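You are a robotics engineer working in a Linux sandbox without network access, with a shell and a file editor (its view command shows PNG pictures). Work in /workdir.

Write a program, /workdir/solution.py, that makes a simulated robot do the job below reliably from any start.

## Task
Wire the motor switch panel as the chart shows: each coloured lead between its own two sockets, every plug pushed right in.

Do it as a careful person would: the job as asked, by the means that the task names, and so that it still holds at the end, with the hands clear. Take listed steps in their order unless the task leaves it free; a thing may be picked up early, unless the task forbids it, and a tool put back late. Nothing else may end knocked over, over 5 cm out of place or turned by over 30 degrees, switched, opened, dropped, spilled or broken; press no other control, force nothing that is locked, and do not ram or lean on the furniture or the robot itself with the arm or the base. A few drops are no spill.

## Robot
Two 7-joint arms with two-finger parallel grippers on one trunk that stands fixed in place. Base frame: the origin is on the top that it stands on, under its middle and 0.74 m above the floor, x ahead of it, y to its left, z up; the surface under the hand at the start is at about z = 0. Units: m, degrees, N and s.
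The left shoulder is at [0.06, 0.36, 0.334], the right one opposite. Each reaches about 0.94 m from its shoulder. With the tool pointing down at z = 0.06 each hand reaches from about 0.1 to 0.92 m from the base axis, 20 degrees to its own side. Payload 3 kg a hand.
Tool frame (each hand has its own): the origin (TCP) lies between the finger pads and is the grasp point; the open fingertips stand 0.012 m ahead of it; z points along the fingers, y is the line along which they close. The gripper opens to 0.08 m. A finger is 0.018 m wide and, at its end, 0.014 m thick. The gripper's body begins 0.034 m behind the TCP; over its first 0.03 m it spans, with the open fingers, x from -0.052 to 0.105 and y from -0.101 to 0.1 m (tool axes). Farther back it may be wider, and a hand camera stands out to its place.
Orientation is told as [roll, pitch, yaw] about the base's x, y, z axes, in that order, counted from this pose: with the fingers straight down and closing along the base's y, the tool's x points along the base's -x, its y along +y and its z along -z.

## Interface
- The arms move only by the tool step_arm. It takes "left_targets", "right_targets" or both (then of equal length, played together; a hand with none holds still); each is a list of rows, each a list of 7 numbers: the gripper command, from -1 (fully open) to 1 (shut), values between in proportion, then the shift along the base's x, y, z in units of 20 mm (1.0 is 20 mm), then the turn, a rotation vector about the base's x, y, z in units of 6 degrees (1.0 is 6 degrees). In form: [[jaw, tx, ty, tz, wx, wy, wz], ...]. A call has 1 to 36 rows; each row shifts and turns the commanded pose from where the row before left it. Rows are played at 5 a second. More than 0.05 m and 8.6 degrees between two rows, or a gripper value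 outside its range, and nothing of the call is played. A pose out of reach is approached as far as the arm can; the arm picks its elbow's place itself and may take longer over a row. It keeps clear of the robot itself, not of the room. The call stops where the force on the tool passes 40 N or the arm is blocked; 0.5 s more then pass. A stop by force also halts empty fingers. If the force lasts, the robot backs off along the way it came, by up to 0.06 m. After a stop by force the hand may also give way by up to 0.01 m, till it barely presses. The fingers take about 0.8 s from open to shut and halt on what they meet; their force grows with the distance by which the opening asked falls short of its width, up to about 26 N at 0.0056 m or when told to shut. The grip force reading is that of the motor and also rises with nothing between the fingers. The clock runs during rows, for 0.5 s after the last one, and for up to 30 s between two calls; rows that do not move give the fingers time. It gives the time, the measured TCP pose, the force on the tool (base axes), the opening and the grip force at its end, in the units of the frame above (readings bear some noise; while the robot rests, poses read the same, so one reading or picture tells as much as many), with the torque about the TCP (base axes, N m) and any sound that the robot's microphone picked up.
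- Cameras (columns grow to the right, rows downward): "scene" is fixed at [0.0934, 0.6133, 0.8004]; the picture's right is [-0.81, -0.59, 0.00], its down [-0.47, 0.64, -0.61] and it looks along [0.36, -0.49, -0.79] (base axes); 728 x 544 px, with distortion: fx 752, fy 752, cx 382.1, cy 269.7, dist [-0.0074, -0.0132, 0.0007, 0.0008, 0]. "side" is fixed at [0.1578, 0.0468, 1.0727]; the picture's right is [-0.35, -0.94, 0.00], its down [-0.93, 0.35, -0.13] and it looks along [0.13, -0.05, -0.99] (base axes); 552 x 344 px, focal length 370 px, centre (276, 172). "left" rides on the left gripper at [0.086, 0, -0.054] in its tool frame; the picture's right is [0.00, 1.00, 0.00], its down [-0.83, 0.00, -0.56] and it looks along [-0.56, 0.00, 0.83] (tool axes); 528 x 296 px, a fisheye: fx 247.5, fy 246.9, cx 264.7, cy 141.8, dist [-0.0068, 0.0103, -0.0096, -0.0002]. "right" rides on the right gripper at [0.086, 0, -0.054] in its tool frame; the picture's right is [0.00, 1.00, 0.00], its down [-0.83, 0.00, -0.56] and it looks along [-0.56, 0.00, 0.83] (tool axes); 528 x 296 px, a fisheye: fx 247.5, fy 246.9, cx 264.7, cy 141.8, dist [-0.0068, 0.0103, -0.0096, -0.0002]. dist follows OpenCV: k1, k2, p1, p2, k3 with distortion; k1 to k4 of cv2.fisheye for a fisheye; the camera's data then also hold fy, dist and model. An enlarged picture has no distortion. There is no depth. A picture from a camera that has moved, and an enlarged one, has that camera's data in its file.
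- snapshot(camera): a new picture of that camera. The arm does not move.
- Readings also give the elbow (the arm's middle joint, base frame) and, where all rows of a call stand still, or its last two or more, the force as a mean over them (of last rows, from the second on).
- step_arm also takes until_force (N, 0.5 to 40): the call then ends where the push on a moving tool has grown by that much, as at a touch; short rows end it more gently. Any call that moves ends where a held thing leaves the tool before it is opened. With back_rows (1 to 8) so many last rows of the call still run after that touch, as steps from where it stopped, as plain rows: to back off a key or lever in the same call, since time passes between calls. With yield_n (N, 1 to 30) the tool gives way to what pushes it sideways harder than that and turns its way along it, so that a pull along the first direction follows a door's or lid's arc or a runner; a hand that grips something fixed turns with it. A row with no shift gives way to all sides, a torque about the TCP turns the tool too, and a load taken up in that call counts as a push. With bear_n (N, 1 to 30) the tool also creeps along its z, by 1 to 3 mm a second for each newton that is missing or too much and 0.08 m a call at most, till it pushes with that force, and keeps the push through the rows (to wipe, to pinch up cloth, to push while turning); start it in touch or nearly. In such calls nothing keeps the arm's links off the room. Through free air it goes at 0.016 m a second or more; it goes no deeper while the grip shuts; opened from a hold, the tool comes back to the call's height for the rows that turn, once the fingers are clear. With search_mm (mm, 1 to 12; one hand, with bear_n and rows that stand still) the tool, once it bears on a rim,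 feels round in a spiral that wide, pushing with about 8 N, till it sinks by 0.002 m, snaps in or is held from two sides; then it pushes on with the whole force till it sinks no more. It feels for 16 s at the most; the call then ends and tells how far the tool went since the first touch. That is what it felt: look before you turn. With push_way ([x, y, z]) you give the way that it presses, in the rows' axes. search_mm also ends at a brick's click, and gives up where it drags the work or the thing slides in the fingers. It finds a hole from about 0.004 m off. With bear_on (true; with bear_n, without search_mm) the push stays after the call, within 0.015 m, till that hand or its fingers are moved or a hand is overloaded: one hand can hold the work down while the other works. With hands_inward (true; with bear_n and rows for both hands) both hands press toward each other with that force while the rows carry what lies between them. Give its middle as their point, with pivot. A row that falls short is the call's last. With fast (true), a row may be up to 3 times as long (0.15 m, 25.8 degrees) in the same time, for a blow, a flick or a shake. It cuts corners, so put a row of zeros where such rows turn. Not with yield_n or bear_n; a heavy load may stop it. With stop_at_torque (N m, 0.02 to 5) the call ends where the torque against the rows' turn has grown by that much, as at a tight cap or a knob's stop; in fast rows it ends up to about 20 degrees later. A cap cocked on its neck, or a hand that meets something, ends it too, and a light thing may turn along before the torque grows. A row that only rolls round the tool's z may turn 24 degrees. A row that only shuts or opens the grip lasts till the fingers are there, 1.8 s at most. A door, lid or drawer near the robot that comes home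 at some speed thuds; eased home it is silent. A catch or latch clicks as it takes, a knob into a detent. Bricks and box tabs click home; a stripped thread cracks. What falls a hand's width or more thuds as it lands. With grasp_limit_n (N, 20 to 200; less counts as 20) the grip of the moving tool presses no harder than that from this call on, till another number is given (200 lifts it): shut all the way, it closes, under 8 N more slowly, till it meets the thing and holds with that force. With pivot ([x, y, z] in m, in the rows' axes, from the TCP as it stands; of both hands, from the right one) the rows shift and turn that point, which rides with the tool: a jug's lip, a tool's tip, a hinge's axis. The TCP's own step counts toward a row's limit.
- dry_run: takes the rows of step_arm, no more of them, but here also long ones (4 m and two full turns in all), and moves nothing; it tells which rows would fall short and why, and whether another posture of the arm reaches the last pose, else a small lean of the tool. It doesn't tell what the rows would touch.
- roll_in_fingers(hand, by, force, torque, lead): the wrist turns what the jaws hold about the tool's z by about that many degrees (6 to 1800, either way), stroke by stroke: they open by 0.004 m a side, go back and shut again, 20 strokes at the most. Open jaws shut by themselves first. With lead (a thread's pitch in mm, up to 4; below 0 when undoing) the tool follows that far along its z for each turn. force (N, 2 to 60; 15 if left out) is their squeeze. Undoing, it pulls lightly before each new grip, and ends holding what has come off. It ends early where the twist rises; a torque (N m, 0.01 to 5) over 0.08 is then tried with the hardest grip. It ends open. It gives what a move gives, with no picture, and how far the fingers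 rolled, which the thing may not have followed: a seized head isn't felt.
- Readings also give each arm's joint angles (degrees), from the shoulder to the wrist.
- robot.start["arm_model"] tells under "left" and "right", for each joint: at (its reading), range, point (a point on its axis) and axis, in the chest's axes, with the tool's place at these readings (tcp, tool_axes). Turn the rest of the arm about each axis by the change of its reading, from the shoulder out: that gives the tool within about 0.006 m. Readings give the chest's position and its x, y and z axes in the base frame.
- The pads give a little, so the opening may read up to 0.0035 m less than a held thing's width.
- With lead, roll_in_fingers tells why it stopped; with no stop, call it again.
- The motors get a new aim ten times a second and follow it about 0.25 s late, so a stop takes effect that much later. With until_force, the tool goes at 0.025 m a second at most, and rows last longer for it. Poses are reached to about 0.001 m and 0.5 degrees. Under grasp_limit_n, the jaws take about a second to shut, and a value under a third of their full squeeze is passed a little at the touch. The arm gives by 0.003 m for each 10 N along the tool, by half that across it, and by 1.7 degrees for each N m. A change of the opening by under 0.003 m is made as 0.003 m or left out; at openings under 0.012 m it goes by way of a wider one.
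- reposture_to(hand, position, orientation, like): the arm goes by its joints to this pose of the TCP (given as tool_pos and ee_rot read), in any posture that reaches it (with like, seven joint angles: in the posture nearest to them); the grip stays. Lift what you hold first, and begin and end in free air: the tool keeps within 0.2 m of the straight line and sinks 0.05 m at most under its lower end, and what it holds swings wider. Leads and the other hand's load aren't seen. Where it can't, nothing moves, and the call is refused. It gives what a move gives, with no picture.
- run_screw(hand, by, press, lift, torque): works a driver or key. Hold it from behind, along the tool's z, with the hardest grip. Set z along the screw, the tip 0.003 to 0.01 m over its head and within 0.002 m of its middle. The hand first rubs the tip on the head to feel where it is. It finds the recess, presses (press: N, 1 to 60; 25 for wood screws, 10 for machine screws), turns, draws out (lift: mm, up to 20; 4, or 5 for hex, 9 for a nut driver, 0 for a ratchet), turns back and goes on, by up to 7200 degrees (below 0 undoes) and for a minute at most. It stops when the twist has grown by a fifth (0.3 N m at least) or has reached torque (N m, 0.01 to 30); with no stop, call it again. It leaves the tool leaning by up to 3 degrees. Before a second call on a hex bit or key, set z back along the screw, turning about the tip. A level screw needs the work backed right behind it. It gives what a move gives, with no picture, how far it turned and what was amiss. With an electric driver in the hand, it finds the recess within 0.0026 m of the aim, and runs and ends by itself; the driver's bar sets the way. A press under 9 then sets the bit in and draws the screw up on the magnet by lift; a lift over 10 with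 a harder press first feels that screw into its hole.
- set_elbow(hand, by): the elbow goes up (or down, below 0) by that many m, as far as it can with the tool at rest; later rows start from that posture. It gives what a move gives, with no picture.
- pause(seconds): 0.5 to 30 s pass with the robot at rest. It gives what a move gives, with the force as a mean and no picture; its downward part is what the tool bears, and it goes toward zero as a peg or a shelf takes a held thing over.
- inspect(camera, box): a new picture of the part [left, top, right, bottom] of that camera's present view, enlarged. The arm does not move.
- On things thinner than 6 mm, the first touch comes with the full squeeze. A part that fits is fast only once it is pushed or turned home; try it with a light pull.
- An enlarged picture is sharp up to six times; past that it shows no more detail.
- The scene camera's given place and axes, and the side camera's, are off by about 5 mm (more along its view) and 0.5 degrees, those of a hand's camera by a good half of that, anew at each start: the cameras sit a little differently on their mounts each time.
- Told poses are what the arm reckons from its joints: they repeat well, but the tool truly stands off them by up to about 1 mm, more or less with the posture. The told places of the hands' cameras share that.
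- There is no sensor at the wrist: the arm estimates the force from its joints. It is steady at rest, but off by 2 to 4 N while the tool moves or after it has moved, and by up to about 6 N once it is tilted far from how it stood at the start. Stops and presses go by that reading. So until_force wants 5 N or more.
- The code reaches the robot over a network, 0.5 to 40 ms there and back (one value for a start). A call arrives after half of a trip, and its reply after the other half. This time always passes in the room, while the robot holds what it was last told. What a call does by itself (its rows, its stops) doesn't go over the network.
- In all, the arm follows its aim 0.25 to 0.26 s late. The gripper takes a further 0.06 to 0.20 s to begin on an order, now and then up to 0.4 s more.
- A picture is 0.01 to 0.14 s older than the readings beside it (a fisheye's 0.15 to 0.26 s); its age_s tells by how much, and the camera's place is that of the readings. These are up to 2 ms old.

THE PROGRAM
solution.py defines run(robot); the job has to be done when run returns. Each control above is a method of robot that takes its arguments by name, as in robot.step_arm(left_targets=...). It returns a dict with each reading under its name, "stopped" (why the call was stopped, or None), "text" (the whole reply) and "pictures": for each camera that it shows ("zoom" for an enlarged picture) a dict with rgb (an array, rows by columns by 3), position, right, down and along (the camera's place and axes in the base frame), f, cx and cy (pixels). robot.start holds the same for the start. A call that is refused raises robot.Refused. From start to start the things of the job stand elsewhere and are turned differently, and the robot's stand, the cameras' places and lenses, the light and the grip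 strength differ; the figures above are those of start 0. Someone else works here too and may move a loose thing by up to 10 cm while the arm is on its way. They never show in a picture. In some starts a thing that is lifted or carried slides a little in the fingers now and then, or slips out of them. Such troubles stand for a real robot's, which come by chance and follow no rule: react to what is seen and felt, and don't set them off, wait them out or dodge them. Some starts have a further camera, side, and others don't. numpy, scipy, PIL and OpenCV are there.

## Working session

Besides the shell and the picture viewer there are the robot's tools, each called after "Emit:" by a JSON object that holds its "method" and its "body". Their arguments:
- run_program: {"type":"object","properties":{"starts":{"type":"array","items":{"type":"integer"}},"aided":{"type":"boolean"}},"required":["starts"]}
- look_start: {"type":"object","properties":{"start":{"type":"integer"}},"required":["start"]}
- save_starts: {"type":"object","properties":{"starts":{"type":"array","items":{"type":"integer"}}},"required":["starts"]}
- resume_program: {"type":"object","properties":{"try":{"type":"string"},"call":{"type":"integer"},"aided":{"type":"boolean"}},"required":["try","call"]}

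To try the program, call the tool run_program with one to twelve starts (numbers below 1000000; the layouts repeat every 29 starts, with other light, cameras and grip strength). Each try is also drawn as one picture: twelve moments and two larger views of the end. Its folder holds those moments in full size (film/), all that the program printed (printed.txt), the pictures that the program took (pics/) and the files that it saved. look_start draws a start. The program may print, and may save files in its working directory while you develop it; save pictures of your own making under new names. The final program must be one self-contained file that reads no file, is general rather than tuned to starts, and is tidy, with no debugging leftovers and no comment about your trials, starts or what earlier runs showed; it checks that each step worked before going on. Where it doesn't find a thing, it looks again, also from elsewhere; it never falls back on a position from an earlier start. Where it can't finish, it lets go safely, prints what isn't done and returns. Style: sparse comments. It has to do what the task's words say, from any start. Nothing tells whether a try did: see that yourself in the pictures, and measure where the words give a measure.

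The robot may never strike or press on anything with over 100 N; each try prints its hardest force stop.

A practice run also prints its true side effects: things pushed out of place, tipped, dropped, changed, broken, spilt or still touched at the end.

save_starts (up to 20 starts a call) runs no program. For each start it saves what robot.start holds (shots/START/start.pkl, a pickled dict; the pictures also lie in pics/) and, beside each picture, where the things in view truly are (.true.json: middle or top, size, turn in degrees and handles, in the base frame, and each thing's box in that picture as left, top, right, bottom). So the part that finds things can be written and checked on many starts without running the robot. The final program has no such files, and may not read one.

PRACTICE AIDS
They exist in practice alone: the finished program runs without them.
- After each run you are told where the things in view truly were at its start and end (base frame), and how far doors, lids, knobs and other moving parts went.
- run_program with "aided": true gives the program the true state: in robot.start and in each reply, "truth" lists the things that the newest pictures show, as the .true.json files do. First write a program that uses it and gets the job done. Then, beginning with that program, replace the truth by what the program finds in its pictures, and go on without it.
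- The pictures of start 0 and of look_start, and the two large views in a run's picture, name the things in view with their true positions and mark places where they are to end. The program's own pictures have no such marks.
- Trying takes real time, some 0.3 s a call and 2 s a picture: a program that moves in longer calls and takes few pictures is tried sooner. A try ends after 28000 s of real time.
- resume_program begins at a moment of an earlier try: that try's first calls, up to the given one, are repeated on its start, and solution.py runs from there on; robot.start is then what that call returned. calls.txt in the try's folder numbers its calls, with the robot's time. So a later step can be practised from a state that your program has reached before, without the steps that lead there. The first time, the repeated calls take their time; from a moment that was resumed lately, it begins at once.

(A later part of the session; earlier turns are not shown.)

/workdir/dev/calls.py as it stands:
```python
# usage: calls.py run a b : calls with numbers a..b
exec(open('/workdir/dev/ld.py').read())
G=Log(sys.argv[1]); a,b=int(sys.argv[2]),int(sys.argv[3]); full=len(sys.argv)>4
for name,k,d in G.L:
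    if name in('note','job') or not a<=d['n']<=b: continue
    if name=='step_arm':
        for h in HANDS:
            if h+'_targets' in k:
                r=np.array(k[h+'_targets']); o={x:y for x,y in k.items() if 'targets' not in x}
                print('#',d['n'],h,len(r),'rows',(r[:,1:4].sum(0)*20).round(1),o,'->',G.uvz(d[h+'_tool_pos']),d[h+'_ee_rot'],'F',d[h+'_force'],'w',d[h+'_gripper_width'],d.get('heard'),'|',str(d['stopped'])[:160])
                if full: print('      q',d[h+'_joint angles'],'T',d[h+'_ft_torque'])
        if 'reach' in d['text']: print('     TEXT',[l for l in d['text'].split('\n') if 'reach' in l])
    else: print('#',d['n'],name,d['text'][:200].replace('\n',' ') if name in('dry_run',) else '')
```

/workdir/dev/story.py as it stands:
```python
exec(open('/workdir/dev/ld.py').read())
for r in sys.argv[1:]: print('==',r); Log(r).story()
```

Emit:
{"method": "run_program", "body": {"starts": [29,31,32,34,35,36,38,39,40,41], "aided": true}}

```text
start 29: the program ran to its end; ended at 461 s after 303 calls; force stops 1, the hardest at 40 N; side effects: none; picture: runs/023_start29/film.png
truly, at the start (base frame, m): yellow link lead middle [0.266, 0.234, 0.003]; yellow plug middle [0.35, 0.254, 0.006], turned -92.0 degrees; yellow plug middle [0.348, 0.208, 0.006], turned -92.0 degrees; green link lead middle [0.247, 0.145, 0.003]; green plug middle [0.332, 0.151, 0.006], turned -102.0 degrees; green plug middle [0.323, 0.106, 0.006], turned -101.0 degrees; blue link lead middle [0.26, -0.022, 0.003]; blue plug middle [0.379, 0.068, 0.006], turned -99.0 degrees; blue plug middle [0.345, -0.145, 0.006], turned -99.0 degrees; red link lead middle [0.246, -0.251, 0.003]; red plug middle [0.32, -0.207, 0.006], turned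 -75.0 degrees; red plug middle [0.332, -0.252, 0.006], turned -75.0 degrees; black link lead middle [0.299, -0.327, 0.003]; black plug middle [0.385, -0.324, 0.006], turned -103.0 degrees; black plug middle [0.374, -0.369, 0.006], turned -103.0 degrees; white link lead middle [0.303, 0.38, 0.003]
truly, at the end (base frame, m): yellow link lead middle [0.341, -0.055, 0.033]; yellow plug middle [0.42, -0.022, 0.05], turned -91.0 degrees; yellow plug middle [0.42, -0.086, 0.05], turned -90.0 degrees; green link lead middle [0.352, -0.25, 0.036]; green plug middle [0.42, -0.302, 0.05], turned -90.0 degrees; green plug middle [0.42, -0.2, 0.05], turned -89.0 degrees; blue link lead middle [0.342, 0.03, 0.027]; blue plug middle [0.42, 0.182, 0.05], turned -90.0 degrees; blue plug middle [0.42, -0.124, 0.05], turned -90.0 degrees; red link lead middle [0.353, 0.167, 0.038]; red plug middle [0.42, 0.118, 0.05], turned -91.0 degrees; red plug middle [0.42, 0.22, 0.05], turned -90.0 degrees; black link lead middle [0.342, -0.212, 0.035]; black plug middle [0.42, -0.162, 0.05], turned -90.0 degrees; black plug middle [0.42, -0.264, 0.05], turned -90.0 degrees; white link lead middle [0.34, 0.047, 0.036]
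All six leads are wired and every plug is right in.

start 31: the program ran to its end; ended at 1864 s after 1224 calls; force stops 16, the hardest at 235 N; side effects: none; picture: runs/023_start31/film.png
truly, at the start (base frame, m): yellow link lead middle [0.229, 0.11, 0.003]; yellow plug middle [0.31, 0.14, 0.006], turned -85.0 degrees; yellow plug middle [0.314, 0.094, 0.006], turned -85.0 degrees; green link lead middle [0.288, 0.048, 0.003]; green plug middle [0.373, 0.061, 0.006], turned -96.0 degrees; green plug middle [0.367, 0.015, 0.006], turned -96.0 degrees; blue link lead middle [0.242, -0.149, 0.003]; blue plug middle [0.331, -0.03, 0.006], turned -83.0 degrees; blue plug middle [0.358, -0.243, 0.006], turned -83.0 degrees; red link lead middle [0.245, -0.327, 0.003]; red plug middle [0.329, -0.31, 0.006], turned -94.0 degrees; red plug middle [0.325, -0.356, 0.006], turned -94.0 degrees; black link lead middle [0.219, -0.408, 0.003]; black plug middle [0.304, -0.393, 0.006], turned -95.0 degrees; black plug middle [0.3, -0.438, 0.006], turned -95.0 degrees; white link lead middle [0.392, 0.273, 0.003]
truly, at the end (base frame, m): yellow link lead middle [0.351, -0.171, 0.046]; yellow plug middle [0.42, -0.122, 0.05], turned 92.0 degrees; yellow plug middle [0.42, -0.186, 0.05], turned -90.0 degrees; green link lead middle [0.375, -0.362, 0.038]; green plug middle [0.42, -0.402, 0.05], turned -91.0 degrees; green plug middle [0.419, -0.3, 0.05], turned -90.0 degrees; blue link lead middle [0.365, -0.085, 0.025]; blue plug middle [0.419, 0.082, 0.05], turned -90.0 degrees; blue plug middle [0.42, -0.224, 0.05], turned -90.0 degrees; red link lead middle [0.353, 0.067, 0.038]; red plug middle [0.42, 0.018, 0.05], turned -90.0 degrees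; red plug middle [0.42, 0.12, 0.05], turned -90.0 degrees; black link lead middle [0.385, -0.304, 0.051]; black plug middle [0.42, -0.262, 0.05], turned -90.0 degrees; black plug middle [0.418, -0.364, 0.05], turned -90.0 degrees; white link lead middle [0.341, -0.053, 0.034]
Trying again: a motion was stopped: stopped in row 16 (right hand): the arm was blocked; the commanded pose is now the measured one
Trying again: a motion was stopped: stopped in row 13 (right hand): the force on the tool passed its limit at 63 N (the readings are from after the stop); the commanded pose is now the measured one
Trying again: the green lead is not between the pads
Trying again: the fingers met something beside the green lead
Trying again: the fingers met something beside the green lead
Trying again: the green lead is not between the pads
Trying again: a motion was stopped: stopped in row 9 (right hand): the force on the tool passed its limit at 46 N (the readings are from after the stop); the commanded pose is now the measured one
Trying again: a motion was stopped: stopped in row 2 (right hand): the force on the tool passed its limit at 46 N (the readings are from after the stop); the commanded pose is now the measured one
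Trying again: there is no room for the hand at the yellow lead
Trying again: the yellow lead is no longer where it was
Trying again: the fingers met something beside the yellow lead
Trying again: the fingers met something beside the yellow lead
Trying again: the fingers met something beside the yellow lead
Trying again: the yellow lead is not between the pads
Trying again: the yellow lead is no longer where it was
Trying again: the fingers met something beside the yellow lead
Trying again: the yellow lead is not between the pads
Trying again: the yellow lead is no longer where it was
Trying again: the yellow lead is not between the pads
Trying again: the yellow lead is not between the pads
Trying again: the yellow lead is not between the pads
Trying again: the yellow lead is not between the pads
Trying again: the yellow lead is not between the pads
Trying again: the yellow lead is no longer where it was
Trying again: the fingers met something beside the yellow lead
All six leads are wired and every plug is right in.

start 32: the program ran to its end; ended at 455 s after 298 calls; force stops 0; side effects: none; picture: runs/023_start32/film.png
truly, at the start (base frame, m): yellow link lead middle [0.265, 0.147, 0.003]; yellow plug middle [0.345, 0.177, 0.006], turned -85.0 degrees; yellow plug middle [0.349, 0.131, 0.006], turned -85.0 degrees; green link lead middle [0.296, 0.052, 0.003]; green plug middle [0.372, 0.09, 0.006], turned -77.0 degrees; green plug middle [0.382, 0.045, 0.006], turned -77.0 degrees; blue link lead middle [0.231, -0.109, 0.003]; blue plug middle [0.301, 0.022, 0.006], turned -75.0 degrees; blue plug middle [0.358, -0.186, 0.006], turned -75.0 degrees; red link lead middle [0.24, -0.268, 0.003]; red plug middle [0.317, -0.232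, 0.006], turned -81.0 degrees; red plug middle [0.325, -0.278, 0.006], turned -81.0 degrees; black link lead middle [0.281, -0.338, 0.003]; black plug middle [0.365, -0.319, 0.006], turned -93.0 degrees; black plug middle [0.363, -0.365, 0.006], turned -93.0 degrees; white link lead middle [0.327, 0.324, 0.003]
truly, at the end (base frame, m): yellow link lead middle [0.34, -0.105, 0.034]; yellow plug middle [0.42, -0.072, 0.05], turned -90.0 degrees; yellow plug middle [0.42, -0.136, 0.05], turned -90.0 degrees; green link lead middle [0.353, -0.299, 0.033]; green plug middle [0.42, -0.352, 0.05], turned -90.0 degrees; green plug middle [0.42, -0.25, 0.05], turned -89.0 degrees; blue link lead middle [0.341, -0.02, 0.028]; blue plug middle [0.42, 0.132, 0.05], turned -90.0 degrees; blue plug middle [0.42, -0.174, 0.05], turned -90.0 degrees; red link lead middle [0.353, 0.117, 0.038]; red plug middle [0.42, 0.068, 0.05], turned -90.0 degrees; red plug middle [0.42, 0.17, 0.05], turned -90.0 degrees; black link lead middle [0.342, -0.262, 0.035]; black plug middle [0.42, -0.212, 0.05], turned -90.0 degrees; black plug middle [0.42, -0.314, 0.05], turned -90.0 degrees; white link lead middle [0.34, -0.002, 0.035]
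All six leads are wired and every plug is right in.

start 34: the program ran to its end; ended at 470 s after 306 calls; force stops 0; side effects: none; picture: runs/023_start34/film.png
truly, at the start (base frame, m): yellow link lead middle [0.222, 0.203, 0.003]; yellow plug middle [0.304, 0.227, 0.006], turned -89.0 degrees; yellow plug middle [0.305, 0.181, 0.006], turned -89.0 degrees; green link lead middle [0.202, 0.053, 0.003]; green plug middle [0.283, 0.08, 0.006], turned -86.0 degrees; green plug middle [0.286, 0.034, 0.006], turned -86.0 degrees; blue link lead middle [0.272, -0.044, 0.003]; blue plug middle [0.386, 0.051, 0.006], turned -97.0 degrees; blue plug middle [0.361, -0.163, 0.006], turned -97.0 degrees; red link lead middle [0.249, -0.244, 0.003]; red plug middle [0.326, -0.207, 0.006], turned -81.0 degrees; red plug middle [0.334, -0.253, 0.006], turned -81.0 degrees; black link lead middle [0.265, -0.343, 0.003]; black plug middle [0.343, -0.309, 0.006], turned -82.0 degrees; black plug middle [0.35, -0.355, 0.006], turned -82.0 degrees; white link lead middle [0.245, 0.341, 0.003]
truly, at the end (base frame, m): yellow link lead middle [0.341, -0.055, 0.033]; yellow plug middle [0.42, -0.022, 0.05], turned -90.0 degrees; yellow plug middle [0.42, -0.086, 0.05], turned -90.0 degrees; green link lead middle [0.353, -0.249, 0.036]; green plug middle [0.42, -0.302, 0.05], turned -90.0 degrees; green plug middle [0.42, -0.2, 0.05], turned -89.0 degrees; blue link lead middle [0.342, 0.03, 0.027]; blue plug middle [0.42, 0.182, 0.05], turned -90.0 degrees; blue plug middle [0.42, -0.124, 0.05], turned -90.0 degrees; red link lead middle [0.353, 0.167, 0.037]; red plug middle [0.42, 0.118, 0.05], turned -90.0 degrees; red plug middle [0.42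, 0.22, 0.05], turned -90.0 degrees; black link lead middle [0.343, -0.212, 0.034]; black plug middle [0.42, -0.162, 0.05], turned -90.0 degrees; black plug middle [0.42, -0.264, 0.05], turned -89.0 degrees; white link lead middle [0.34, 0.048, 0.036]
All six leads are wired and every plug is right in.

start 35: the program ran to its end; ended at 450 s after 296 calls; force stops 0; side effects: none; picture: runs/023_start35/film.png
truly, at the start (base frame, m): yellow link lead middle [0.204, 0.156, 0.003]; yellow plug middle [0.286, 0.182, 0.006], turned -88.0 degrees; yellow plug middle [0.288, 0.136, 0.006], turned -88.0 degrees; green link lead middle [0.285, 0.121, 0.003]; green plug middle [0.356, 0.168, 0.006], turned -72.0 degrees; green plug middle [0.37, 0.125, 0.006], turned -72.0 degrees; blue link lead middle [0.246, -0.076, 0.003]; blue plug middle [0.315, 0.056, 0.006], turned -74.0 degrees; blue plug middle [0.375, -0.15, 0.006], turned -74.0 degrees; red link lead middle [0.252, -0.217, 0.003]; red plug middle [0.335, -0.199, 0.006], turned -94.0 degrees; red plug middle [0.332, -0.245, 0.006], turned -93.0 degrees; black link lead middle [0.262, -0.382, 0.003]; black plug middle [0.336, -0.338, 0.006], turned -75.0 degrees; black plug middle [0.348, -0.383, 0.006], turned -75.0 degrees; white link lead middle [0.246, 0.283, 0.003]
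truly, at the end (base frame, m): yellow link lead middle [0.341, -0.055, 0.032]; yellow plug middle [0.42, -0.022, 0.05], turned -90.0 degrees; yellow plug middle [0.42, -0.086, 0.05], turned -90.0 degrees; green link lead middle [0.353, -0.249, 0.037]; green plug middle [0.42, -0.302, 0.05], turned -90.0 degrees; green plug middle [0.42, -0.2, 0.05], turned -90.0 degrees; blue link lead middle [0.342, 0.03, 0.028]; blue plug middle [0.42, 0.182, 0.05], turned -90.0 degrees; blue plug middle [0.42, -0.124, 0.05], turned -90.0 degrees; red link lead middle [0.353, 0.167, 0.038]; red plug middle [0.42, 0.118, 0.05], turned -91.0 degrees; red plug middle [0.42, 0.22, 0.05], turned -90.0 degrees; black link lead middle [0.342, -0.212, 0.035]; black plug middle [0.42, -0.162, 0.05], turned -90.0 degrees; black plug middle [0.42, -0.264, 0.05], turned -89.0 degrees; white link lead middle [0.34, 0.048, 0.037]
All six leads are wired and every plug is right in.

start 36: the program ran to its end; ended at 480 s after 314 calls; force stops 0; side effects: none; picture: runs/023_start36/film.png
truly, at the start (base frame, m): yellow link lead middle [0.27, 0.311, 0.003]; yellow plug middle [0.353, 0.335, 0.006], turned -89.0 degrees; yellow plug middle [0.354, 0.289, 0.006], turned -89.0 degrees; green link lead middle [0.288, 0.239, 0.003]; green plug middle [0.373, 0.241, 0.006], turned -104.0 degrees; green plug middle [0.362, 0.196, 0.006], turned -104.0 degrees; blue link lead middle [0.212, 0.048, 0.004]; blue plug middle [0.325, 0.144, 0.006], turned -95.0 degrees; blue plug middle [0.304, -0.07, 0.006], turned -98.0 degrees; red link lead middle [0.237, -0.043, 0.003]; red plug middle [0.29, 0.025, 0.006], turned -53.0 degrees; red plug middle [0.316, -0.013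, 0.006], turned -54.0 degrees; black link lead middle [0.28, -0.2, 0.003]; black plug middle [0.365, -0.204, 0.006], turned -108.0 degrees; black plug middle [0.351, -0.248, 0.006], turned -108.0 degrees; white link lead middle [0.393, 0.477, 0.003]
truly, at the end (base frame, m): yellow link lead middle [0.34, 0.046, 0.034]; yellow plug middle [0.42, 0.078, 0.05], turned -90.0 degrees; yellow plug middle [0.42, 0.014, 0.05], turned -90.0 degrees; green link lead middle [0.352, -0.149, 0.035]; green plug middle [0.42, -0.202, 0.05], turned -90.0 degrees; green plug middle [0.42, -0.1, 0.05], turned -90.0 degrees; blue link lead middle [0.341, 0.13, 0.029]; blue plug middle [0.42, 0.282, 0.05], turned -90.0 degrees; blue plug middle [0.42, -0.024, 0.05], turned -90.0 degrees; red link lead middle [0.353, 0.267, 0.037]; red plug middle [0.42, 0.218, 0.05], turned -91.0 degrees; red plug middle [0.42, 0.32, 0.05], turned -90.0 degrees; black link lead middle [0.342, -0.112, 0.035]; black plug middle [0.42, -0.062, 0.05], turned -90.0 degrees; black plug middle [0.42, -0.164, 0.05], turned -90.0 degrees; white link lead middle [0.34, 0.148, 0.034]
All six leads are wired and every plug is right in.

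start 38: the program ran to its end; ended at 521 s after 334 calls; force stops 0; side effects: none; picture: runs/023_start38/film.png
truly, at the start (base frame, m): yellow link lead middle [0.232, 0.2, 0.003]; yellow plug middle [0.314, 0.222, 0.006], turned -90.0 degrees; yellow plug middle [0.314, 0.176, 0.006], turned -90.0 degrees; green link lead middle [0.243, 0.123, 0.003]; green plug middle [0.327, 0.142, 0.006], turned -93.0 degrees; green plug middle [0.325, 0.096, 0.006], turned -93.0 degrees; blue link lead middle [0.215, -0.07, 0.003]; blue plug middle [0.295, 0.056, 0.006], turned -79.0 degrees; blue plug middle [0.336, -0.155, 0.006], turned -79.0 degrees; red link lead middle [0.258, -0.238, 0.003]; red plug middle [0.333, -0.199, 0.006], turned -78.0 degrees; red plug middle [0.343, -0.244, 0.006], turned -78.0 degrees; black link lead middle [0.249, -0.331, 0.003]; black plug middle [0.325, -0.292, 0.006], turned -78.0 degrees; black plug middle [0.335, -0.337, 0.006], turned -78.0 degrees; white link lead middle [0.353, 0.327, 0.003]
truly, at the end (base frame, m): yellow link lead middle [0.341, -0.055, 0.034]; yellow plug middle [0.42, -0.022, 0.05], turned -90.0 degrees; yellow plug middle [0.42, -0.086, 0.05], turned -90.0 degrees; green link lead middle [0.353, -0.249, 0.036]; green plug middle [0.42, -0.302, 0.05], turned -90.0 degrees; green plug middle [0.42, -0.2, 0.05], turned -90.0 degrees; blue link lead middle [0.342, 0.03, 0.028]; blue plug middle [0.42, 0.182, 0.05], turned -90.0 degrees; blue plug middle [0.42, -0.124, 0.05], turned -90.0 degrees; red link lead middle [0.353, 0.168, 0.038]; red plug middle [0.42, 0.118, 0.05], turned -90.0 degrees; red plug middle [0.42, 0.22, 0.05], turned -90.0 degrees; black link lead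 middle [0.342, -0.212, 0.035]; black plug middle [0.42, -0.162, 0.05], turned -90.0 degrees; black plug middle [0.42, -0.264, 0.05], turned -90.0 degrees; white link lead middle [0.342, 0.047, 0.03]
All six leads are wired and every plug is right in.

start 39: the program ran to its end; ended at 465 s after 302 calls; force stops 0; side effects: none; picture: runs/023_start39/film.png
truly, at the start (base frame, m): yellow link lead middle [0.274, 0.289, 0.003]; yellow plug middle [0.36, 0.295, 0.006], turned -102.0 degrees; yellow plug middle [0.35, 0.25, 0.006], turned -102.0 degrees; green link lead middle [0.197, 0.105, 0.006]; green plug middle [0.28, 0.127, 0.006], turned -90.0 degrees; green plug middle [0.28, 0.082, 0.006], turned -90.0 degrees; blue link lead middle [0.241, 0.085, 0.003]; blue plug middle [0.356, 0.179, 0.006], turned -97.0 degrees; blue plug middle [0.33, -0.035, 0.006], turned -97.0 degrees; red link lead middle [0.232, -0.194, 0.003]; red plug middle [0.308, -0.158, 0.006], turned -80.0 degrees; red plug middle [0.317, -0.193, 0.006], turned -75.0 degrees; black link lead middle [0.233, -0.283, 0.003]; black plug middle [0.318, -0.273, 0.006], turned -97.0 degrees; black plug middle [0.312, -0.315, 0.006], turned -96.0 degrees; white link lead middle [0.367, 0.435, 0.003]
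truly, at the end (base frame, m): yellow link lead middle [0.341, -0.005, 0.032]; yellow plug middle [0.42, 0.028, 0.05], turned -90.0 degrees; yellow plug middle [0.42, -0.036, 0.05], turned -90.0 degrees; green link lead middle [0.352, -0.2, 0.036]; green plug middle [0.42, -0.252, 0.05], turned -90.0 degrees; green plug middle [0.42, -0.15, 0.05], turned -90.0 degrees; blue link lead middle [0.346, 0.082, 0.021]; blue plug middle [0.42, 0.232, 0.05], turned -90.0 degrees; blue plug middle [0.42, -0.074, 0.05], turned -90.0 degrees; red link lead middle [0.353, 0.218, 0.037]; red plug middle [0.42, 0.168, 0.05], turned -91.0 degrees; red plug middle [0.42, 0.27, 0.05], turned -90.0 degrees; black link lead middle [0.342, -0.162, 0.036]; black plug middle [0.42, -0.112, 0.05], turned -90.0 degrees; black plug middle [0.42, -0.214, 0.05], turned -90.0 degrees; white link lead middle [0.34, 0.098, 0.035]
All six leads are wired and every plug is right in.

start 40: the program ran to its end; ended at 464 s after 300 calls; force stops 0; side effects: none; picture: runs/023_start40/film.png
truly, at the start (base frame, m): yellow link lead middle [0.279, 0.202, 0.003]; yellow plug middle [0.354, 0.243, 0.006], turned -77.0 degrees; yellow plug middle [0.365, 0.198, 0.006], turned -77.0 degrees; green link lead middle [0.276, 0.123, 0.003]; green plug middle [0.355, 0.156, 0.006], turned -83.0 degrees; green plug middle [0.361, 0.11, 0.006], turned -83.0 degrees; blue link lead middle [0.26, -0.019, 0.003]; blue plug middle [0.376, 0.073, 0.006], turned -98.0 degrees; blue plug middle [0.346, -0.14, 0.006], turned -98.0 degrees; red link lead middle [0.259, -0.2, 0.003]; red plug middle [0.344, -0.2, 0.006], turned -105.0 degrees; red plug middle [0.332, -0.244, 0.006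], turned -105.0 degrees; black link lead middle [0.243, -0.292, 0.003]; black plug middle [0.326, -0.314, 0.006], turned -120.0 degrees; black plug middle [0.303, -0.354, 0.006], turned -120.0 degrees; white link lead middle [0.31, 0.3, 0.003]
truly, at the end (base frame, m): yellow link lead middle [0.342, -0.055, 0.031]; yellow plug middle [0.42, -0.022, 0.05], turned -90.0 degrees; yellow plug middle [0.42, -0.086, 0.05], turned -90.0 degrees; green link lead middle [0.353, -0.249, 0.037]; green plug middle [0.42, -0.302, 0.05], turned -90.0 degrees; green plug middle [0.42, -0.2, 0.05], turned -89.0 degrees; blue link lead middle [0.348, 0.03, 0.02]; blue plug middle [0.42, 0.182, 0.05], turned -90.0 degrees; blue plug middle [0.42, -0.124, 0.05], turned -90.0 degrees; red link lead middle [0.354, 0.167, 0.037]; red plug middle [0.42, 0.118, 0.05], turned -90.0 degrees; red plug middle [0.42, 0.22, 0.05], turned -90.0 degrees; black link lead middle [0.342, -0.212, 0.034]; black plug middle [0.42, -0.162, 0.05], turned -90.0 degrees; black plug middle [0.42, -0.264, 0.05], turned -90.0 degrees; white link lead middle [0.34, 0.048, 0.035]
All six leads are wired and every plug is right in.

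start 41: the program ran to its end; ended at 478 s after 311 calls; force stops 0; side effects: none; picture: runs/023_start41/film.png
truly, at the start (base frame, m): yellow link lead middle [0.244, 0.133, 0.003]; yellow plug middle [0.313, 0.183, 0.006], turned -70.0 degrees; yellow plug middle [0.33, 0.14, 0.006], turned -70.0 degrees; green link lead middle [0.23, 0.074, 0.003]; green plug middle [0.312, 0.099, 0.006], turned -88.0 degrees; green plug middle [0.313, 0.053, 0.006], turned -89.0 degrees; blue link lead middle [0.218, -0.12, 0.003]; blue plug middle [0.305, 0.0, 0.006], turned -82.0 degrees; blue plug middle [0.334, -0.213, 0.006], turned -82.0 degrees; red link lead middle [0.237, -0.283, 0.003]; red plug middle [0.32, -0.262, 0.006], turned -92.0 degrees; red plug middle [0.318, -0.308, 0.006], turned -91.0 degrees; black link lead middle [0.268, -0.399, 0.003]; black plug middle [0.348, -0.37, 0.006], turned -86.0 degrees; black plug middle [0.352, -0.416, 0.006], turned -85.0 degrees; white link lead middle [0.275, 0.29, 0.003]
truly, at the end (base frame, m): yellow link lead middle [0.34, -0.105, 0.035]; yellow plug middle [0.42, -0.072, 0.05], turned -90.0 degrees; yellow plug middle [0.42, -0.136, 0.05], turned -90.0 degrees; green link lead middle [0.343, -0.301, 0.035]; green plug middle [0.42, -0.25, 0.05], turned -90.0 degrees; green plug middle [0.42, -0.352, 0.05], turned -90.0 degrees; blue link lead middle [0.341, -0.02, 0.029]; blue plug middle [0.42, 0.132, 0.05], turned -90.0 degrees; blue plug middle [0.42, -0.174, 0.05], turned -90.0 degrees; red link lead middle [0.353, 0.117, 0.038]; red plug middle [0.42, 0.068, 0.05], turned -90.0 degrees; red plug middle [0.42, 0.17, 0.05], turned -90.0 degrees; black link lead middle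 [0.343, -0.262, 0.034]; black plug middle [0.42, -0.212, 0.05], turned -90.0 degrees; black plug middle [0.42, -0.314, 0.05], turned -90.0 degrees; white link lead middle [0.34, -0.002, 0.036]
All six leads are wired and every plug is right in.
```

```bash
cd /workdir; python3 dev/story.py 023_start31 | cut -c1-190 | head -120
```

```text
== 023_start31
#15 t=21 yellow park right plug [-120.  280.] 5 hand 5 0.0 goal [  71. -530.] side -1 cost 5.4
#33 t=55 green park left plug [-62. 156.] -6 hand -6 0.0 goal [ 71. 560.] side 1 cost 13.2
#49 t=87 blue -> 7 left plug [ -71. -102.] 7 hand 7 0.0 goal  side 1 cost 0.7
#68 t=110 blue -> 1 left plug [-98. 112.] 6 hand 6 0.0 goal  side -1 cost 0.4
#87 t=137 yellow -> 6 right plug [  51. -599.] -11 hand -11 0.0 goal  side 1 cost 1.3
#108 t=173 yellow -> 5 left plug [-32.  25.] 19 hand 2 -0.32 goal  side -1 cost 5.8
     #113 fit d=[ 6.8 -0.4 -0.5] rise -8.7 q 0.74 ring [-0.1 -0.6] 0.55 err [ 6.67 -0.04 -2.18] tilt 81 yaw 4
       push 19.7 False F [-17.1, 1.4, 0.0] w 0.0102
#131 t=204 white park right plug [ 45. 437.] 1 hand 1 0.0 goal [-109.  470.] side -1 cost 9.9
     # 141 STOP/heard stopped in row 14 (right hand): the force on the tool passed its limit at 40 N (the readin None
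     # 142 STOP/heard stopped in row 2 (left hand): the force on the tool passed its limit at 54 N (the readings None
     # 143 STOP/heard stopped in row 2 (right hand): the force on the tool passed its limit at 40 N (the reading None
#152 t=243 white -> 4 right plug [-124.  404.] -16 hand -16 0.0 goal  side 1 cost 0.8
#173 t=277 white -> 3 left plug [-54. 140.] 29 hand 6 -0.13 goal  side -1 cost 3.0
     #178 fit d=[ 2.5  0.1 -0.6] rise -5.8 q 0.67 ring [ 0.3 -0.4] 0.39 
#192 t=303 red -> 0 left plug [-103. -215.] -4 hand -4 0.0 goal  side 1 cost 4.0
#212 t=338 red -> 2 right plug [-45. 333.] 24 hand 1 -0.13 goal  side -1 cost 2.8
     #217 fit d=[1.2 0.1 0.1] rise 2.4 q 0.85 ring [ 0.  -0.2] 0.39 err [ 0.03 -0.33 -0.5 ] tilt 93 yaw -1
#231 t=365 black -> 8 right plug [-126. -253.] -5 hand -5 0.2 goal  side -1 cost 5.5
#253 t=401 black -> 10 left plug [ -41. -194.] -24 hand -1 -0.25 goal  side 1 cost 5.3
#272 t=426 green park left plug [ 80. 558.] 8 hand 8 0.0 goal [ 71. 440.] side 1 cost 22.0
#288 t=455 green -> 9 left plug [ 81. 440.] 7 hand 7 -0.25 goal  side 1 cost 24.9
     #295 fit d=[-1.5 -0.3 -0.6] rise -4.0 q 0.78 ring [ 0.2 -0.8] 0.56 err [-0.32  0.22 -1.26] tilt 86 yaw -1
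#309 t=492 green -> 11 right plug [-50. -77.] 24 hand 7 -0.25 goal  side -1 cost 8.4
     # 314 STOP/heard stopped in row 16 (right hand): the arm was blocked; the commanded pose is now the measure None
     # 314 trouble {'text': 'a motion was stopped: stopped in row 16 (right hand): the arm was blocked; the commanded pose is now the measured one'}
#337 t=516 green park left plug [-123. -174.] 70 hand 70 0.2 goal [ -97. -109.] side -1 cost 17.8
#352 t=540 green -> 11 right plug [ -81. -117.] 12 hand 12 -0.25 goal  side -1 cost 9.4
     # 357 STOP/heard stopped in row 13 (right hand): the force on the tool passed its limit at 63 N (the readin None
     # 357 trouble {'text': 'a motion was stopped: stopped in row 13 (right hand): the force on the tool passed its limit at 63 N (the readings are from after the stop); the commanded pose i
#371 t=568 green park left plug [ -67. -144.] 4 hand 4 0.0 goal [ -81. -109.] side -1 cost 19.8
     # 374 STOP/heard stopped in row 1 (left hand): the force on the tool passed its limit at 235 N (the reading None
     # 374 trouble {'text': 'the green lead is not between the pads'}
     # 377 STOP/heard stopped in row 5 (left hand): the force on the tool passed its limit at 44 N (the readings pop
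#399 t=589 black -> 8 left plug [-88. -58.] 55 hand 50 0.0 goal  side 1 cost 1.8
     # 408 STOP/heard stopped in row 5 (left hand): it sank and bears again, or is held from two sides; the comm None
       search 12.6  F [-1.1, -1.1, -1.7] w 0.0105
#419 t=617 green -> 11 right plug [ -47. -181.] 22 hand 22 -0.25 goal  side -1 cost 12.3
     # 421 trouble {'text': 'the fingers met something beside the green lead'}
#428 t=629 green -> 11 right plug [ -47. -179.] 21 hand 21 -0.25 goal  side -1 cost 20.3
     # 430 trouble {'text': 'the fingers met something beside the green lead'}
#452 t=651 green park left plug [ -47. -177.] 14 hand 14 -0.3 goal [ -93. -109.] side -1 cost 25.9
     # 456 trouble {'text': 'the green lead is not between the pads'}
#462 t=665 green -> 9 left seated [ -10. -159.] 0 hand 0 -0.25 goal  side 1 cost 36.8
     # 467 STOP/heard None pop
     # 478 STOP/heard stopped in row 4 (left hand): the force on the tool passed its limit at 59 N (the readings None
#487 t=709 green park left plug [ -54. -184.] -1 hand 5 0.0 goal [ -81. -109.] side -1 cost 30.3
#502 t=730 green -> 11 right plug [-65. -54.] 5 hand 5 -0.25 goal  side -1 cost 12.6
     # 506 STOP/heard stopped in row 9 (right hand): the force on the tool passed its limit at 46 N (the reading None
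     # 506 trouble {'text': 'a motion was stopped: stopped in row 9 (right hand): the force on the tool passed its limit at 46 N (the readings are from after the stop); the commanded pose is
     # 509 STOP/heard stopped in row 2 (right hand): the force on the tool passed its limit at 45 N (the reading None
     # 511 STOP/heard stopped in row 2 (right hand): the force on the tool passed its limit at 47 N (the reading None
     # 512 STOP/heard stopped in row 2 (right hand): the force on the tool passed its limit at 58 N (the reading None
     # 513 STOP/heard stopped in row 2 (right hand): the force on the tool passed its limit at 55 N (the reading None
     # 514 STOP/heard stopped in row 2 (right hand): the force on the tool passed its limit at 46 N (the reading None
     # 514 trouble {'text': 'a motion was stopped: stopped in row 2 (right hand): the force on the tool passed its limit at 46 N (the readings are from after the stop); the commanded pose is
     # 515 STOP/heard stopped in row 2 (right hand): the force on the tool passed its limit at 53 N (the reading None
     # 516 STOP/heard stopped in row 2 (right hand): the force on the tool passed its limit at 46 N (the reading None
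     # 517 STOP/heard stopped in row 4 (right hand): the held thing left the tool; the commanded pose is now the pop
     # 539 STOP/heard None pop
#549 t=787 green park left plug [-94. -86.] 29 hand 29 0.0 goal [-99. -89.] side -1 cost 23.5
#564 t=807 green -> 11 right plug [-93. -84.] 19 hand 19 -0.25 goal  side -1 cost 18.2
#567 t=812 green -> 11 right plug [-92. -84.] 17 hand 17 -0.25 goal  side -1 cost 15.1
#588 t=845 yellow -> 5 left plug [ 74. 409.] -25 hand -25 0.0 goal  side -1 cost 17.4
#606 t=875 yellow park left plug [-30. -31.] 41 hand 7 -0.42 goal [-112.  -51.] side 1 cost 22.6
     # 608 trouble {'text': 'there is no room for the hand at the yellow lead'}
     # 617 STOP/heard None pop
#629 t=922 yellow -> 5 left plug [129. 687.] -100 hand -100 0.0 goal  side -1 cost 20.1
     # 631 trouble {'text': 'the yellow lead is no longer where it was'}
#639 t=946 yellow -> 5 left plug [ 30. 690.] 74 hand 74 0.0 goal  side -1 cost 22.8
     # 662 STOP/heard None pop
#674 t=1018 yellow -> 6 left plug [ 57. 639.] 104 hand 104 0.0 goal  side -1 cost 23.2
#677 t=1025 yellow -> 6 left plug [ 57. 639.] 103 hand 103 0.0 goal  side -1 cost 23.2
     #686 fit d=[-3.8 -0.2 -0.3] rise 3.1 q 0.90 ring [ 0.  -0.4] 0.45 err [-0.92  0.04  0.17] tilt 94 yaw -9
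#697 t=1066 yellow -> 6 left seated [-10. -45.] 0 hand 0 0.0 goal  side -1 cost 35.7
     # 702 STOP/heard None pop
#719 t=1106 yellow -> 5 right seated [-10. -45.] 0 hand 0 0.0 goal  side -1 cost 37.5
     # 724 STOP/heard None pop
#742 t=1144 yellow park left plug [-23. -46.] -4 hand 2 -0.3 goal [-111.  -31.] side 1 cost 25.4
     # 744 trouble {'text': 'the fingers met something beside the yellow lead'}
#748 t=1153 yellow -> 5 right seated [-10.  19.] 0 hand 0 0.0 goal  side -1 cost 37.5
     # 753 STOP/heard None pop
#771 t=1191 yellow -> 6 left plug [-29. -27.] 35 hand 0 -0.32 goal  side 1 cost 15.7
     # 774 trouble {'text': 'the fingers met something beside the yellow lead'}
#778 t=1202 yellow -> 5 right seated [-10.  19.] 0 hand 0 0.0 goal  side -1 cost 40.5
     # 783 STOP/heard None pop
#798 t=1237 yellow -> 6 right seated [-10.  19.] 0 hand 0 0.0 goal  side -1 cost 42.9
     # 803 STOP/heard None pop
#818 t=1273 yellow -> 6 right seated [-10. -45.] 0 hand 0 0.0 goal  side -1 cost 42.9
     # 824 STOP/heard None pop
#839 t=1308 yellow -> 6 right seated [-10. -45.] 0 hand 0 0.0 goal  side -1 cost 45.9
     # 844 STOP/heard None pop
#859 t=1343 yellow -> 5 right seated [-10. -45.] 0 hand 0 0.0 goal  side -1 cost 46.5
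     # 864 STOP/heard None pop
     #868 fit d=[-0.2  0.  -0.3] rise 2.9 q 0.92 ring [-0.1  0. ] 0.41 err [-0.7   0.13  0.53] tilt 94 yaw -9
#879 t=1378 yellow -> 5 right seated [-10.  19.] 0 hand 0 0.0 goal  side -1 cost 46.5
     # 884 STOP/heard None pop
     #889 fit d=[-0.8  0.2 -1. ] rise -3.9 q 0.75 ring [-0.1 -0.2] 0.41 err [-1.05  0.47  0.22] tilt 86 yaw 8
     # 893 STOP/heard stopped in row 5 (right hand): it sank and bears again, or is held from two sides; the com None
       search 11.3  F [-1.8, 1.0, 1.5] w 0.0102
     # 906 STOP/heard None pop
#916 t=1454 yellow -> 6 right plug [  40. -592.] 42 hand 42 0.0 goal  side 1 cost 34.1
#919 t=1461 yellow -> 6 right plug [  46. -585.] 50 hand 50 0.0 goal  side 1 cost 30.1
     # 921 trouble {'text': 'the fingers met something beside the yellow lead'}
#928 t=1475 yellow park right plug [  17. -563.] -22 hand -22 0.0 goal [ -49. -560.] side -1 cost 37.3
#944 t=1506 yellow -> 6 right plug [  57. -480.] 84 hand 84 0.0 goal  side 1 cost 31.6
     #951 fit d=[-2.7 -0.6 -0.1] rise 7.9 q 0.71 ring [-0.3 -0.1] 0.43 err [ 2.01 -0.09 -4.64] tilt 106 yaw 7
       search 7.3  F [-12.1, 2.1, 2.1] w 0.0102
       push 9.6 False F [7.5, -1.9, -4.4] w 0.0102
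     # 958 trouble {'text': 'the yellow lead is not between the pads'}
#964 t=1558 yellow park left cable [-117.  -42.] -10 hand -10 0.0 goal [ 71. 560.] side 1 cost 54.2
     # 966 trouble {'text': 'the yellow lead is no longer where it was'}
#986 t=1574 yellow -> 6 left plug [-26. -47.] 7 hand 1 -0.32 goal  side 1 cost 37.4
     # 989 trouble {'text': 'the fingers met something beside the yellow lead'}
#996 t=1589 yellow park left cable [-89. -64.] 0 hand 0 0.0 goal [ 71. 440.] side 1 cost 42.5
     # 999 trouble {'text': 'the yellow lead is not between the pads'}
#1005 t=1600 yellow park left cable [-101.  -48.] 10 hand 10 0.0 goal [ 71. 560.] side 1 cost 51.7
     # 1007 trouble {'text': 'the yellow lead is no longer where it was'}
#1027 t=1616 yellow park left cable [-74. -57.] 20 hand 20 0.0 goal [ 71. 410.] side 1 cost 46.9
```

View /workdir/runs/023_start31/film.png

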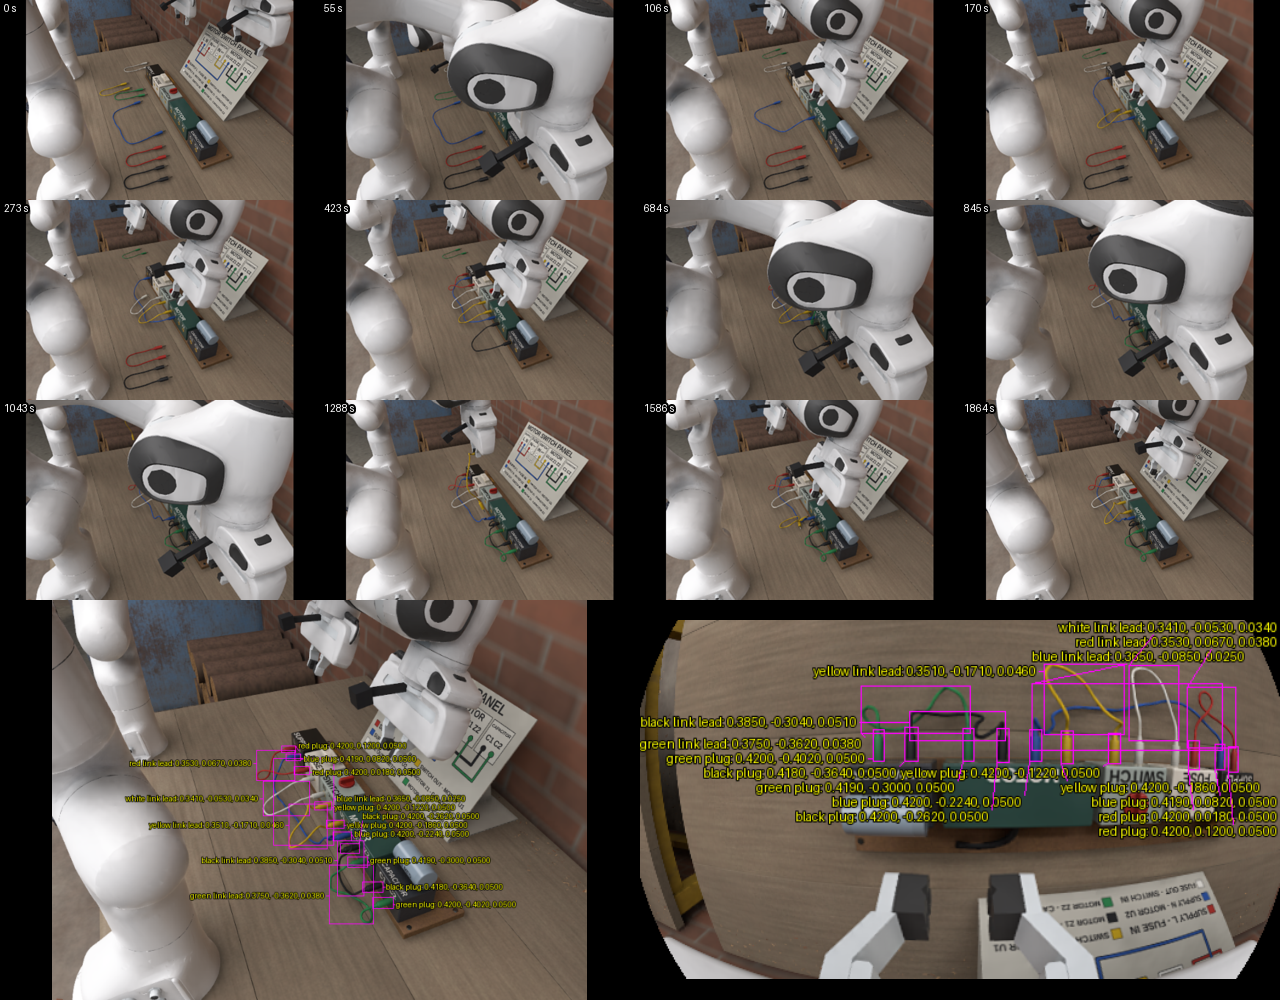

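```bash
cd /workdir; python3 dev/calls.py 023_start31 126 150 q | cut -c1-260 | grep -v snapshot
```

```text
# 128 dry_run every row is in reach
# 129 left 20 rows [-39.8 530.8  35. ] {} -> [-110.8  780.4  336. ] [-0.1, 0.4, -0.1] F [0.5, -1.5, -1.7] w 0.0201 None | None
      q [-4.5, -37.6, -38.2, 146.1, -24.2, 67.4, -26.6] T [0.05, 0.0, -0.08]
# 129 right 20 rows [  97.   689.4 -195. ] {} -> [ 26.3 440.2 103.7] [0.3, 0.2, 1.1] F [-1.2, 0.1, -1.0] w 0.0204 None | None
      q [51.0, 57.5, 12.6, 64.2, -12.0, 59.4, 63.0] T [-0.11, -0.24, -0.19]
# 131 dry_run every row is in reach
# 132 right 2 rows [ 10.3  -2.5 -43.8] {} -> [ 36.5 437.4  60.3] [0.3, 0.2, 1.0] F [-0.9, -0.1, 0.3] w 0.0204 None | None
      q [50.9, 62.7, 11.9, 61.2, -12.2, 57.1, 62.1] T [0.08, -0.19, -0.12]
# 133 right 11 rows [ -0.8  -0.3 -47.1] {'until_force': 10} -> [ 35.9 436.9  12.6] [0.2, 0.2, 1.0] F [-0.2, 0.5, 0.8] w 0.0204 None | None
      q [51.6, 68.3, 11.2, 58.0, -12.4, 54.6, 62.0] T [-0.19, -0.24, 0.09]
# 134 right 1 rows [0. 0. 0.] {} -> [ 35.9 436.9  12.7] [0.2, 0.2, 1.0] F [0.0, 0.6, 0.9] w 0.0105 None | None
      q [51.6, 68.3, 11.1, 58.0, -12.4, 54.6, 62.0] T [-0.2, -0.23, 0.07]
# 135 right 14 rows [  0.   -0.  320.9] {} -> [ 35.8 437.1 334. ] [0.1, -14.3, -0.2] F [0.0, 1.9, 0.3] w 0.0105 None | None
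      q [56.3, 40.1, 7.7, 61.9, -18.4, 72.2, 66.9] T [-0.26, 0.05, -0.36]
# 136 right 19 rows [-93.8   8.3   0. ] {} -> [-57.8 445.5 333.4] [0.3, 0.2, -0.3] F [0.2, -0.5, 1.0] w 0.0105 None | None
      q [55.9, 36.7, 13.5, 66.0, -8.0, 77.9, 68.8] T [0.03, -0.19, -0.11]
# 137 right 18 rows [ -49.9   25.1 -300.8] {} -> [-108.5  470.8   33. ] [0.3, 0.1, 0.1] F [0.1, 0.1, -0.2] w 0.0105 None | None
      q [60.8, 57.7, 11.3, 75.2, -12.7, 48.1, 75.3] T [0.01, -0.08, -0.12]
# 138 right 5 rows [  0.   0. -20.] {'until_force': 6} -> [-108.   470.7   13. ] [0.3, 0.1, 0.1] F [-0.4, 0.1, 1.2] w 0.0105 None | None
      q [61.1, 60.1, 11.0, 73.8, -12.8, 47.0, 75.3] T [0.12, -0.1, -0.07]
# 139 right 1 rows [0. 0. 0.] {} -> [-108.   470.7   12.9] [0.3, 0.1, 0.1] F [-0.4, 0.0, 1.1] w 0.0204 None | None
      q [61.1, 60.1, 11.0, 73.8, -12.8, 47.0, 75.3] T [0.13, -0.12, -0.07]
# 140 right 2 rows [ 0.  0. 35.] {} -> [-107.9  470.3   47.3] [0.3, 0.1, 0.1] F [-1.7, 1.2, 0.4] w 0.0204 None | None
      q [60.7, 55.9, 11.4, 76.1, -12.3, 48.9, 75.1] T [-0.12, -0.17, -0.05]
# 141 left 22 rows [  39.8 -530.8  -35. ] {} -> [-68.3 247.1 307.8] [-1.9, 24.0, -0.5] F [0.0, -1.3, -1.0] w 0.0201 None | stopped in row 14 (right hand): the force on the tool passed its limit at 40 N (the readings are from after the stop); the commanded pose
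      q [24.9, -13.6, 8.0, 135.4, 16.2, 78.4, 26.1] T [0.14, -0.01, -0.15]
# 141 right 22 rows [  37.3 -720.1  250.8] {} -> [-90.4  73.5 225.3] [-1.7, 13.8, 0.0] F [-1.0, 1.1, 1.1] w 0.0204 None | stopped in row 14 (right hand): the force on the tool passed its limit at 40 N (the readings are from after the stop); the commanded pose 
      q [31.8, -9.6, 11.6, 144.6, 12.0, 56.8, 35.2] T [-0.21, -0.16, -0.2]
# 142 right 2 rows [ 0.   0.  74.7] {} -> [-95.5  69.2 256.9] [-5.6, 18.5, -1.8] F [-1.1, 1.7, 0.4] w 0.0204 None | stopped in row 2 (left hand): the force on the tool passed its limit at 54 N (the readings are from after the stop) (hand on the other arm); the
      q [31.0, -10.4, 11.5, 139.6, 11.4, 68.4, 37.0] T [-0.23, -0.39, -0.05]
# 143 right 3 rows [ 0.   0.  43.1] {} -> [-97.2  68.3 259.6] [-2.9, 15.4, -1.4] F [-0.8, 0.2, 0.9] w 0.0204 None | stopped in row 2 (right hand): the force on the tool passed its limit at 40 N (the readings are from after the stop) (hand on the other arm); th
      q [31.2, -13.6, 11.6, 142.7, 12.4, 64.5, 36.5] T [-0.22, -0.24, -0.17]
# 144 right 6 rows [ 0.   0.  40.4] {} -> [-97.7  68.1 299.6] [0.3, -16.9, -1.6] F [-1.8, 1.7, 1.2] w 0.0204 None | None
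      q [28.1, -32.4, 23.1, 157.0, -1.1, 42.2, 51.4] T [-0.16, -0.19, -0.2]
# 145 left 10 rows [-1.7  2.9 -7.8] {} -> [-63.5 246.5 320.5] [-4.7, 22.2, -2.2] F [0.7, -1.4, -0.5] w 0.0201 None | None
      q [24.7, -15.3, 7.4, 135.3, 17.2, 77.9, 24.0] T [-0.07, -0.19, -0.12]
# 145 right 10 rows [  26.5 -318.4    0. ] {} -> [ -70.3 -250.   299.6] [0.1, 24.3, -0.4] F [-1.3, 0.5, 1.0] w 0.0204 None | None
      q [14.8, -27.8, -18.3, 147.5, -8.1, 83.6, 3.4] T [-0.06, -0.37, -0.22]
# 146 left 3 rows [ -6.5   3.5 -20.5] {} -> [-70.6 249.4 299.7] [-0.2, 24.4, -0.1] F [1.0, -1.6, -0.9] w 0.0201 None | None
      q [24.7, -12.9, 8.5, 135.7, 15.3, 78.4, 26.8] T [0.02, 0.11, -0.06]
# 149 dry_run every row is in reach
# 150 left 19 rows [-39.8 530.8  35. ] {} -> [-111.6  779.6  335.1] [0.0, 0.4, 0.0] F [2.3, -2.2, -1.7] w 0.0201 None | None
      q [-5.8, -37.1, -37.1, 146.4, -23.5, 67.0, -27.1] T [0.07, 0.21, 0.01]
# 150 right 19 rows [ -71.2  660.  -195. ] {} -> [-142.9  409.1  103.8] [0.3, 0.3, -14.8] F [-2.0, 0.6, 0.3] w 0.0204 None | None
      q [57.4, 38.4, 14.1, 99.4, -12.3, 43.5, 92.3] T [-0.11, -0.2, -0.01]
```

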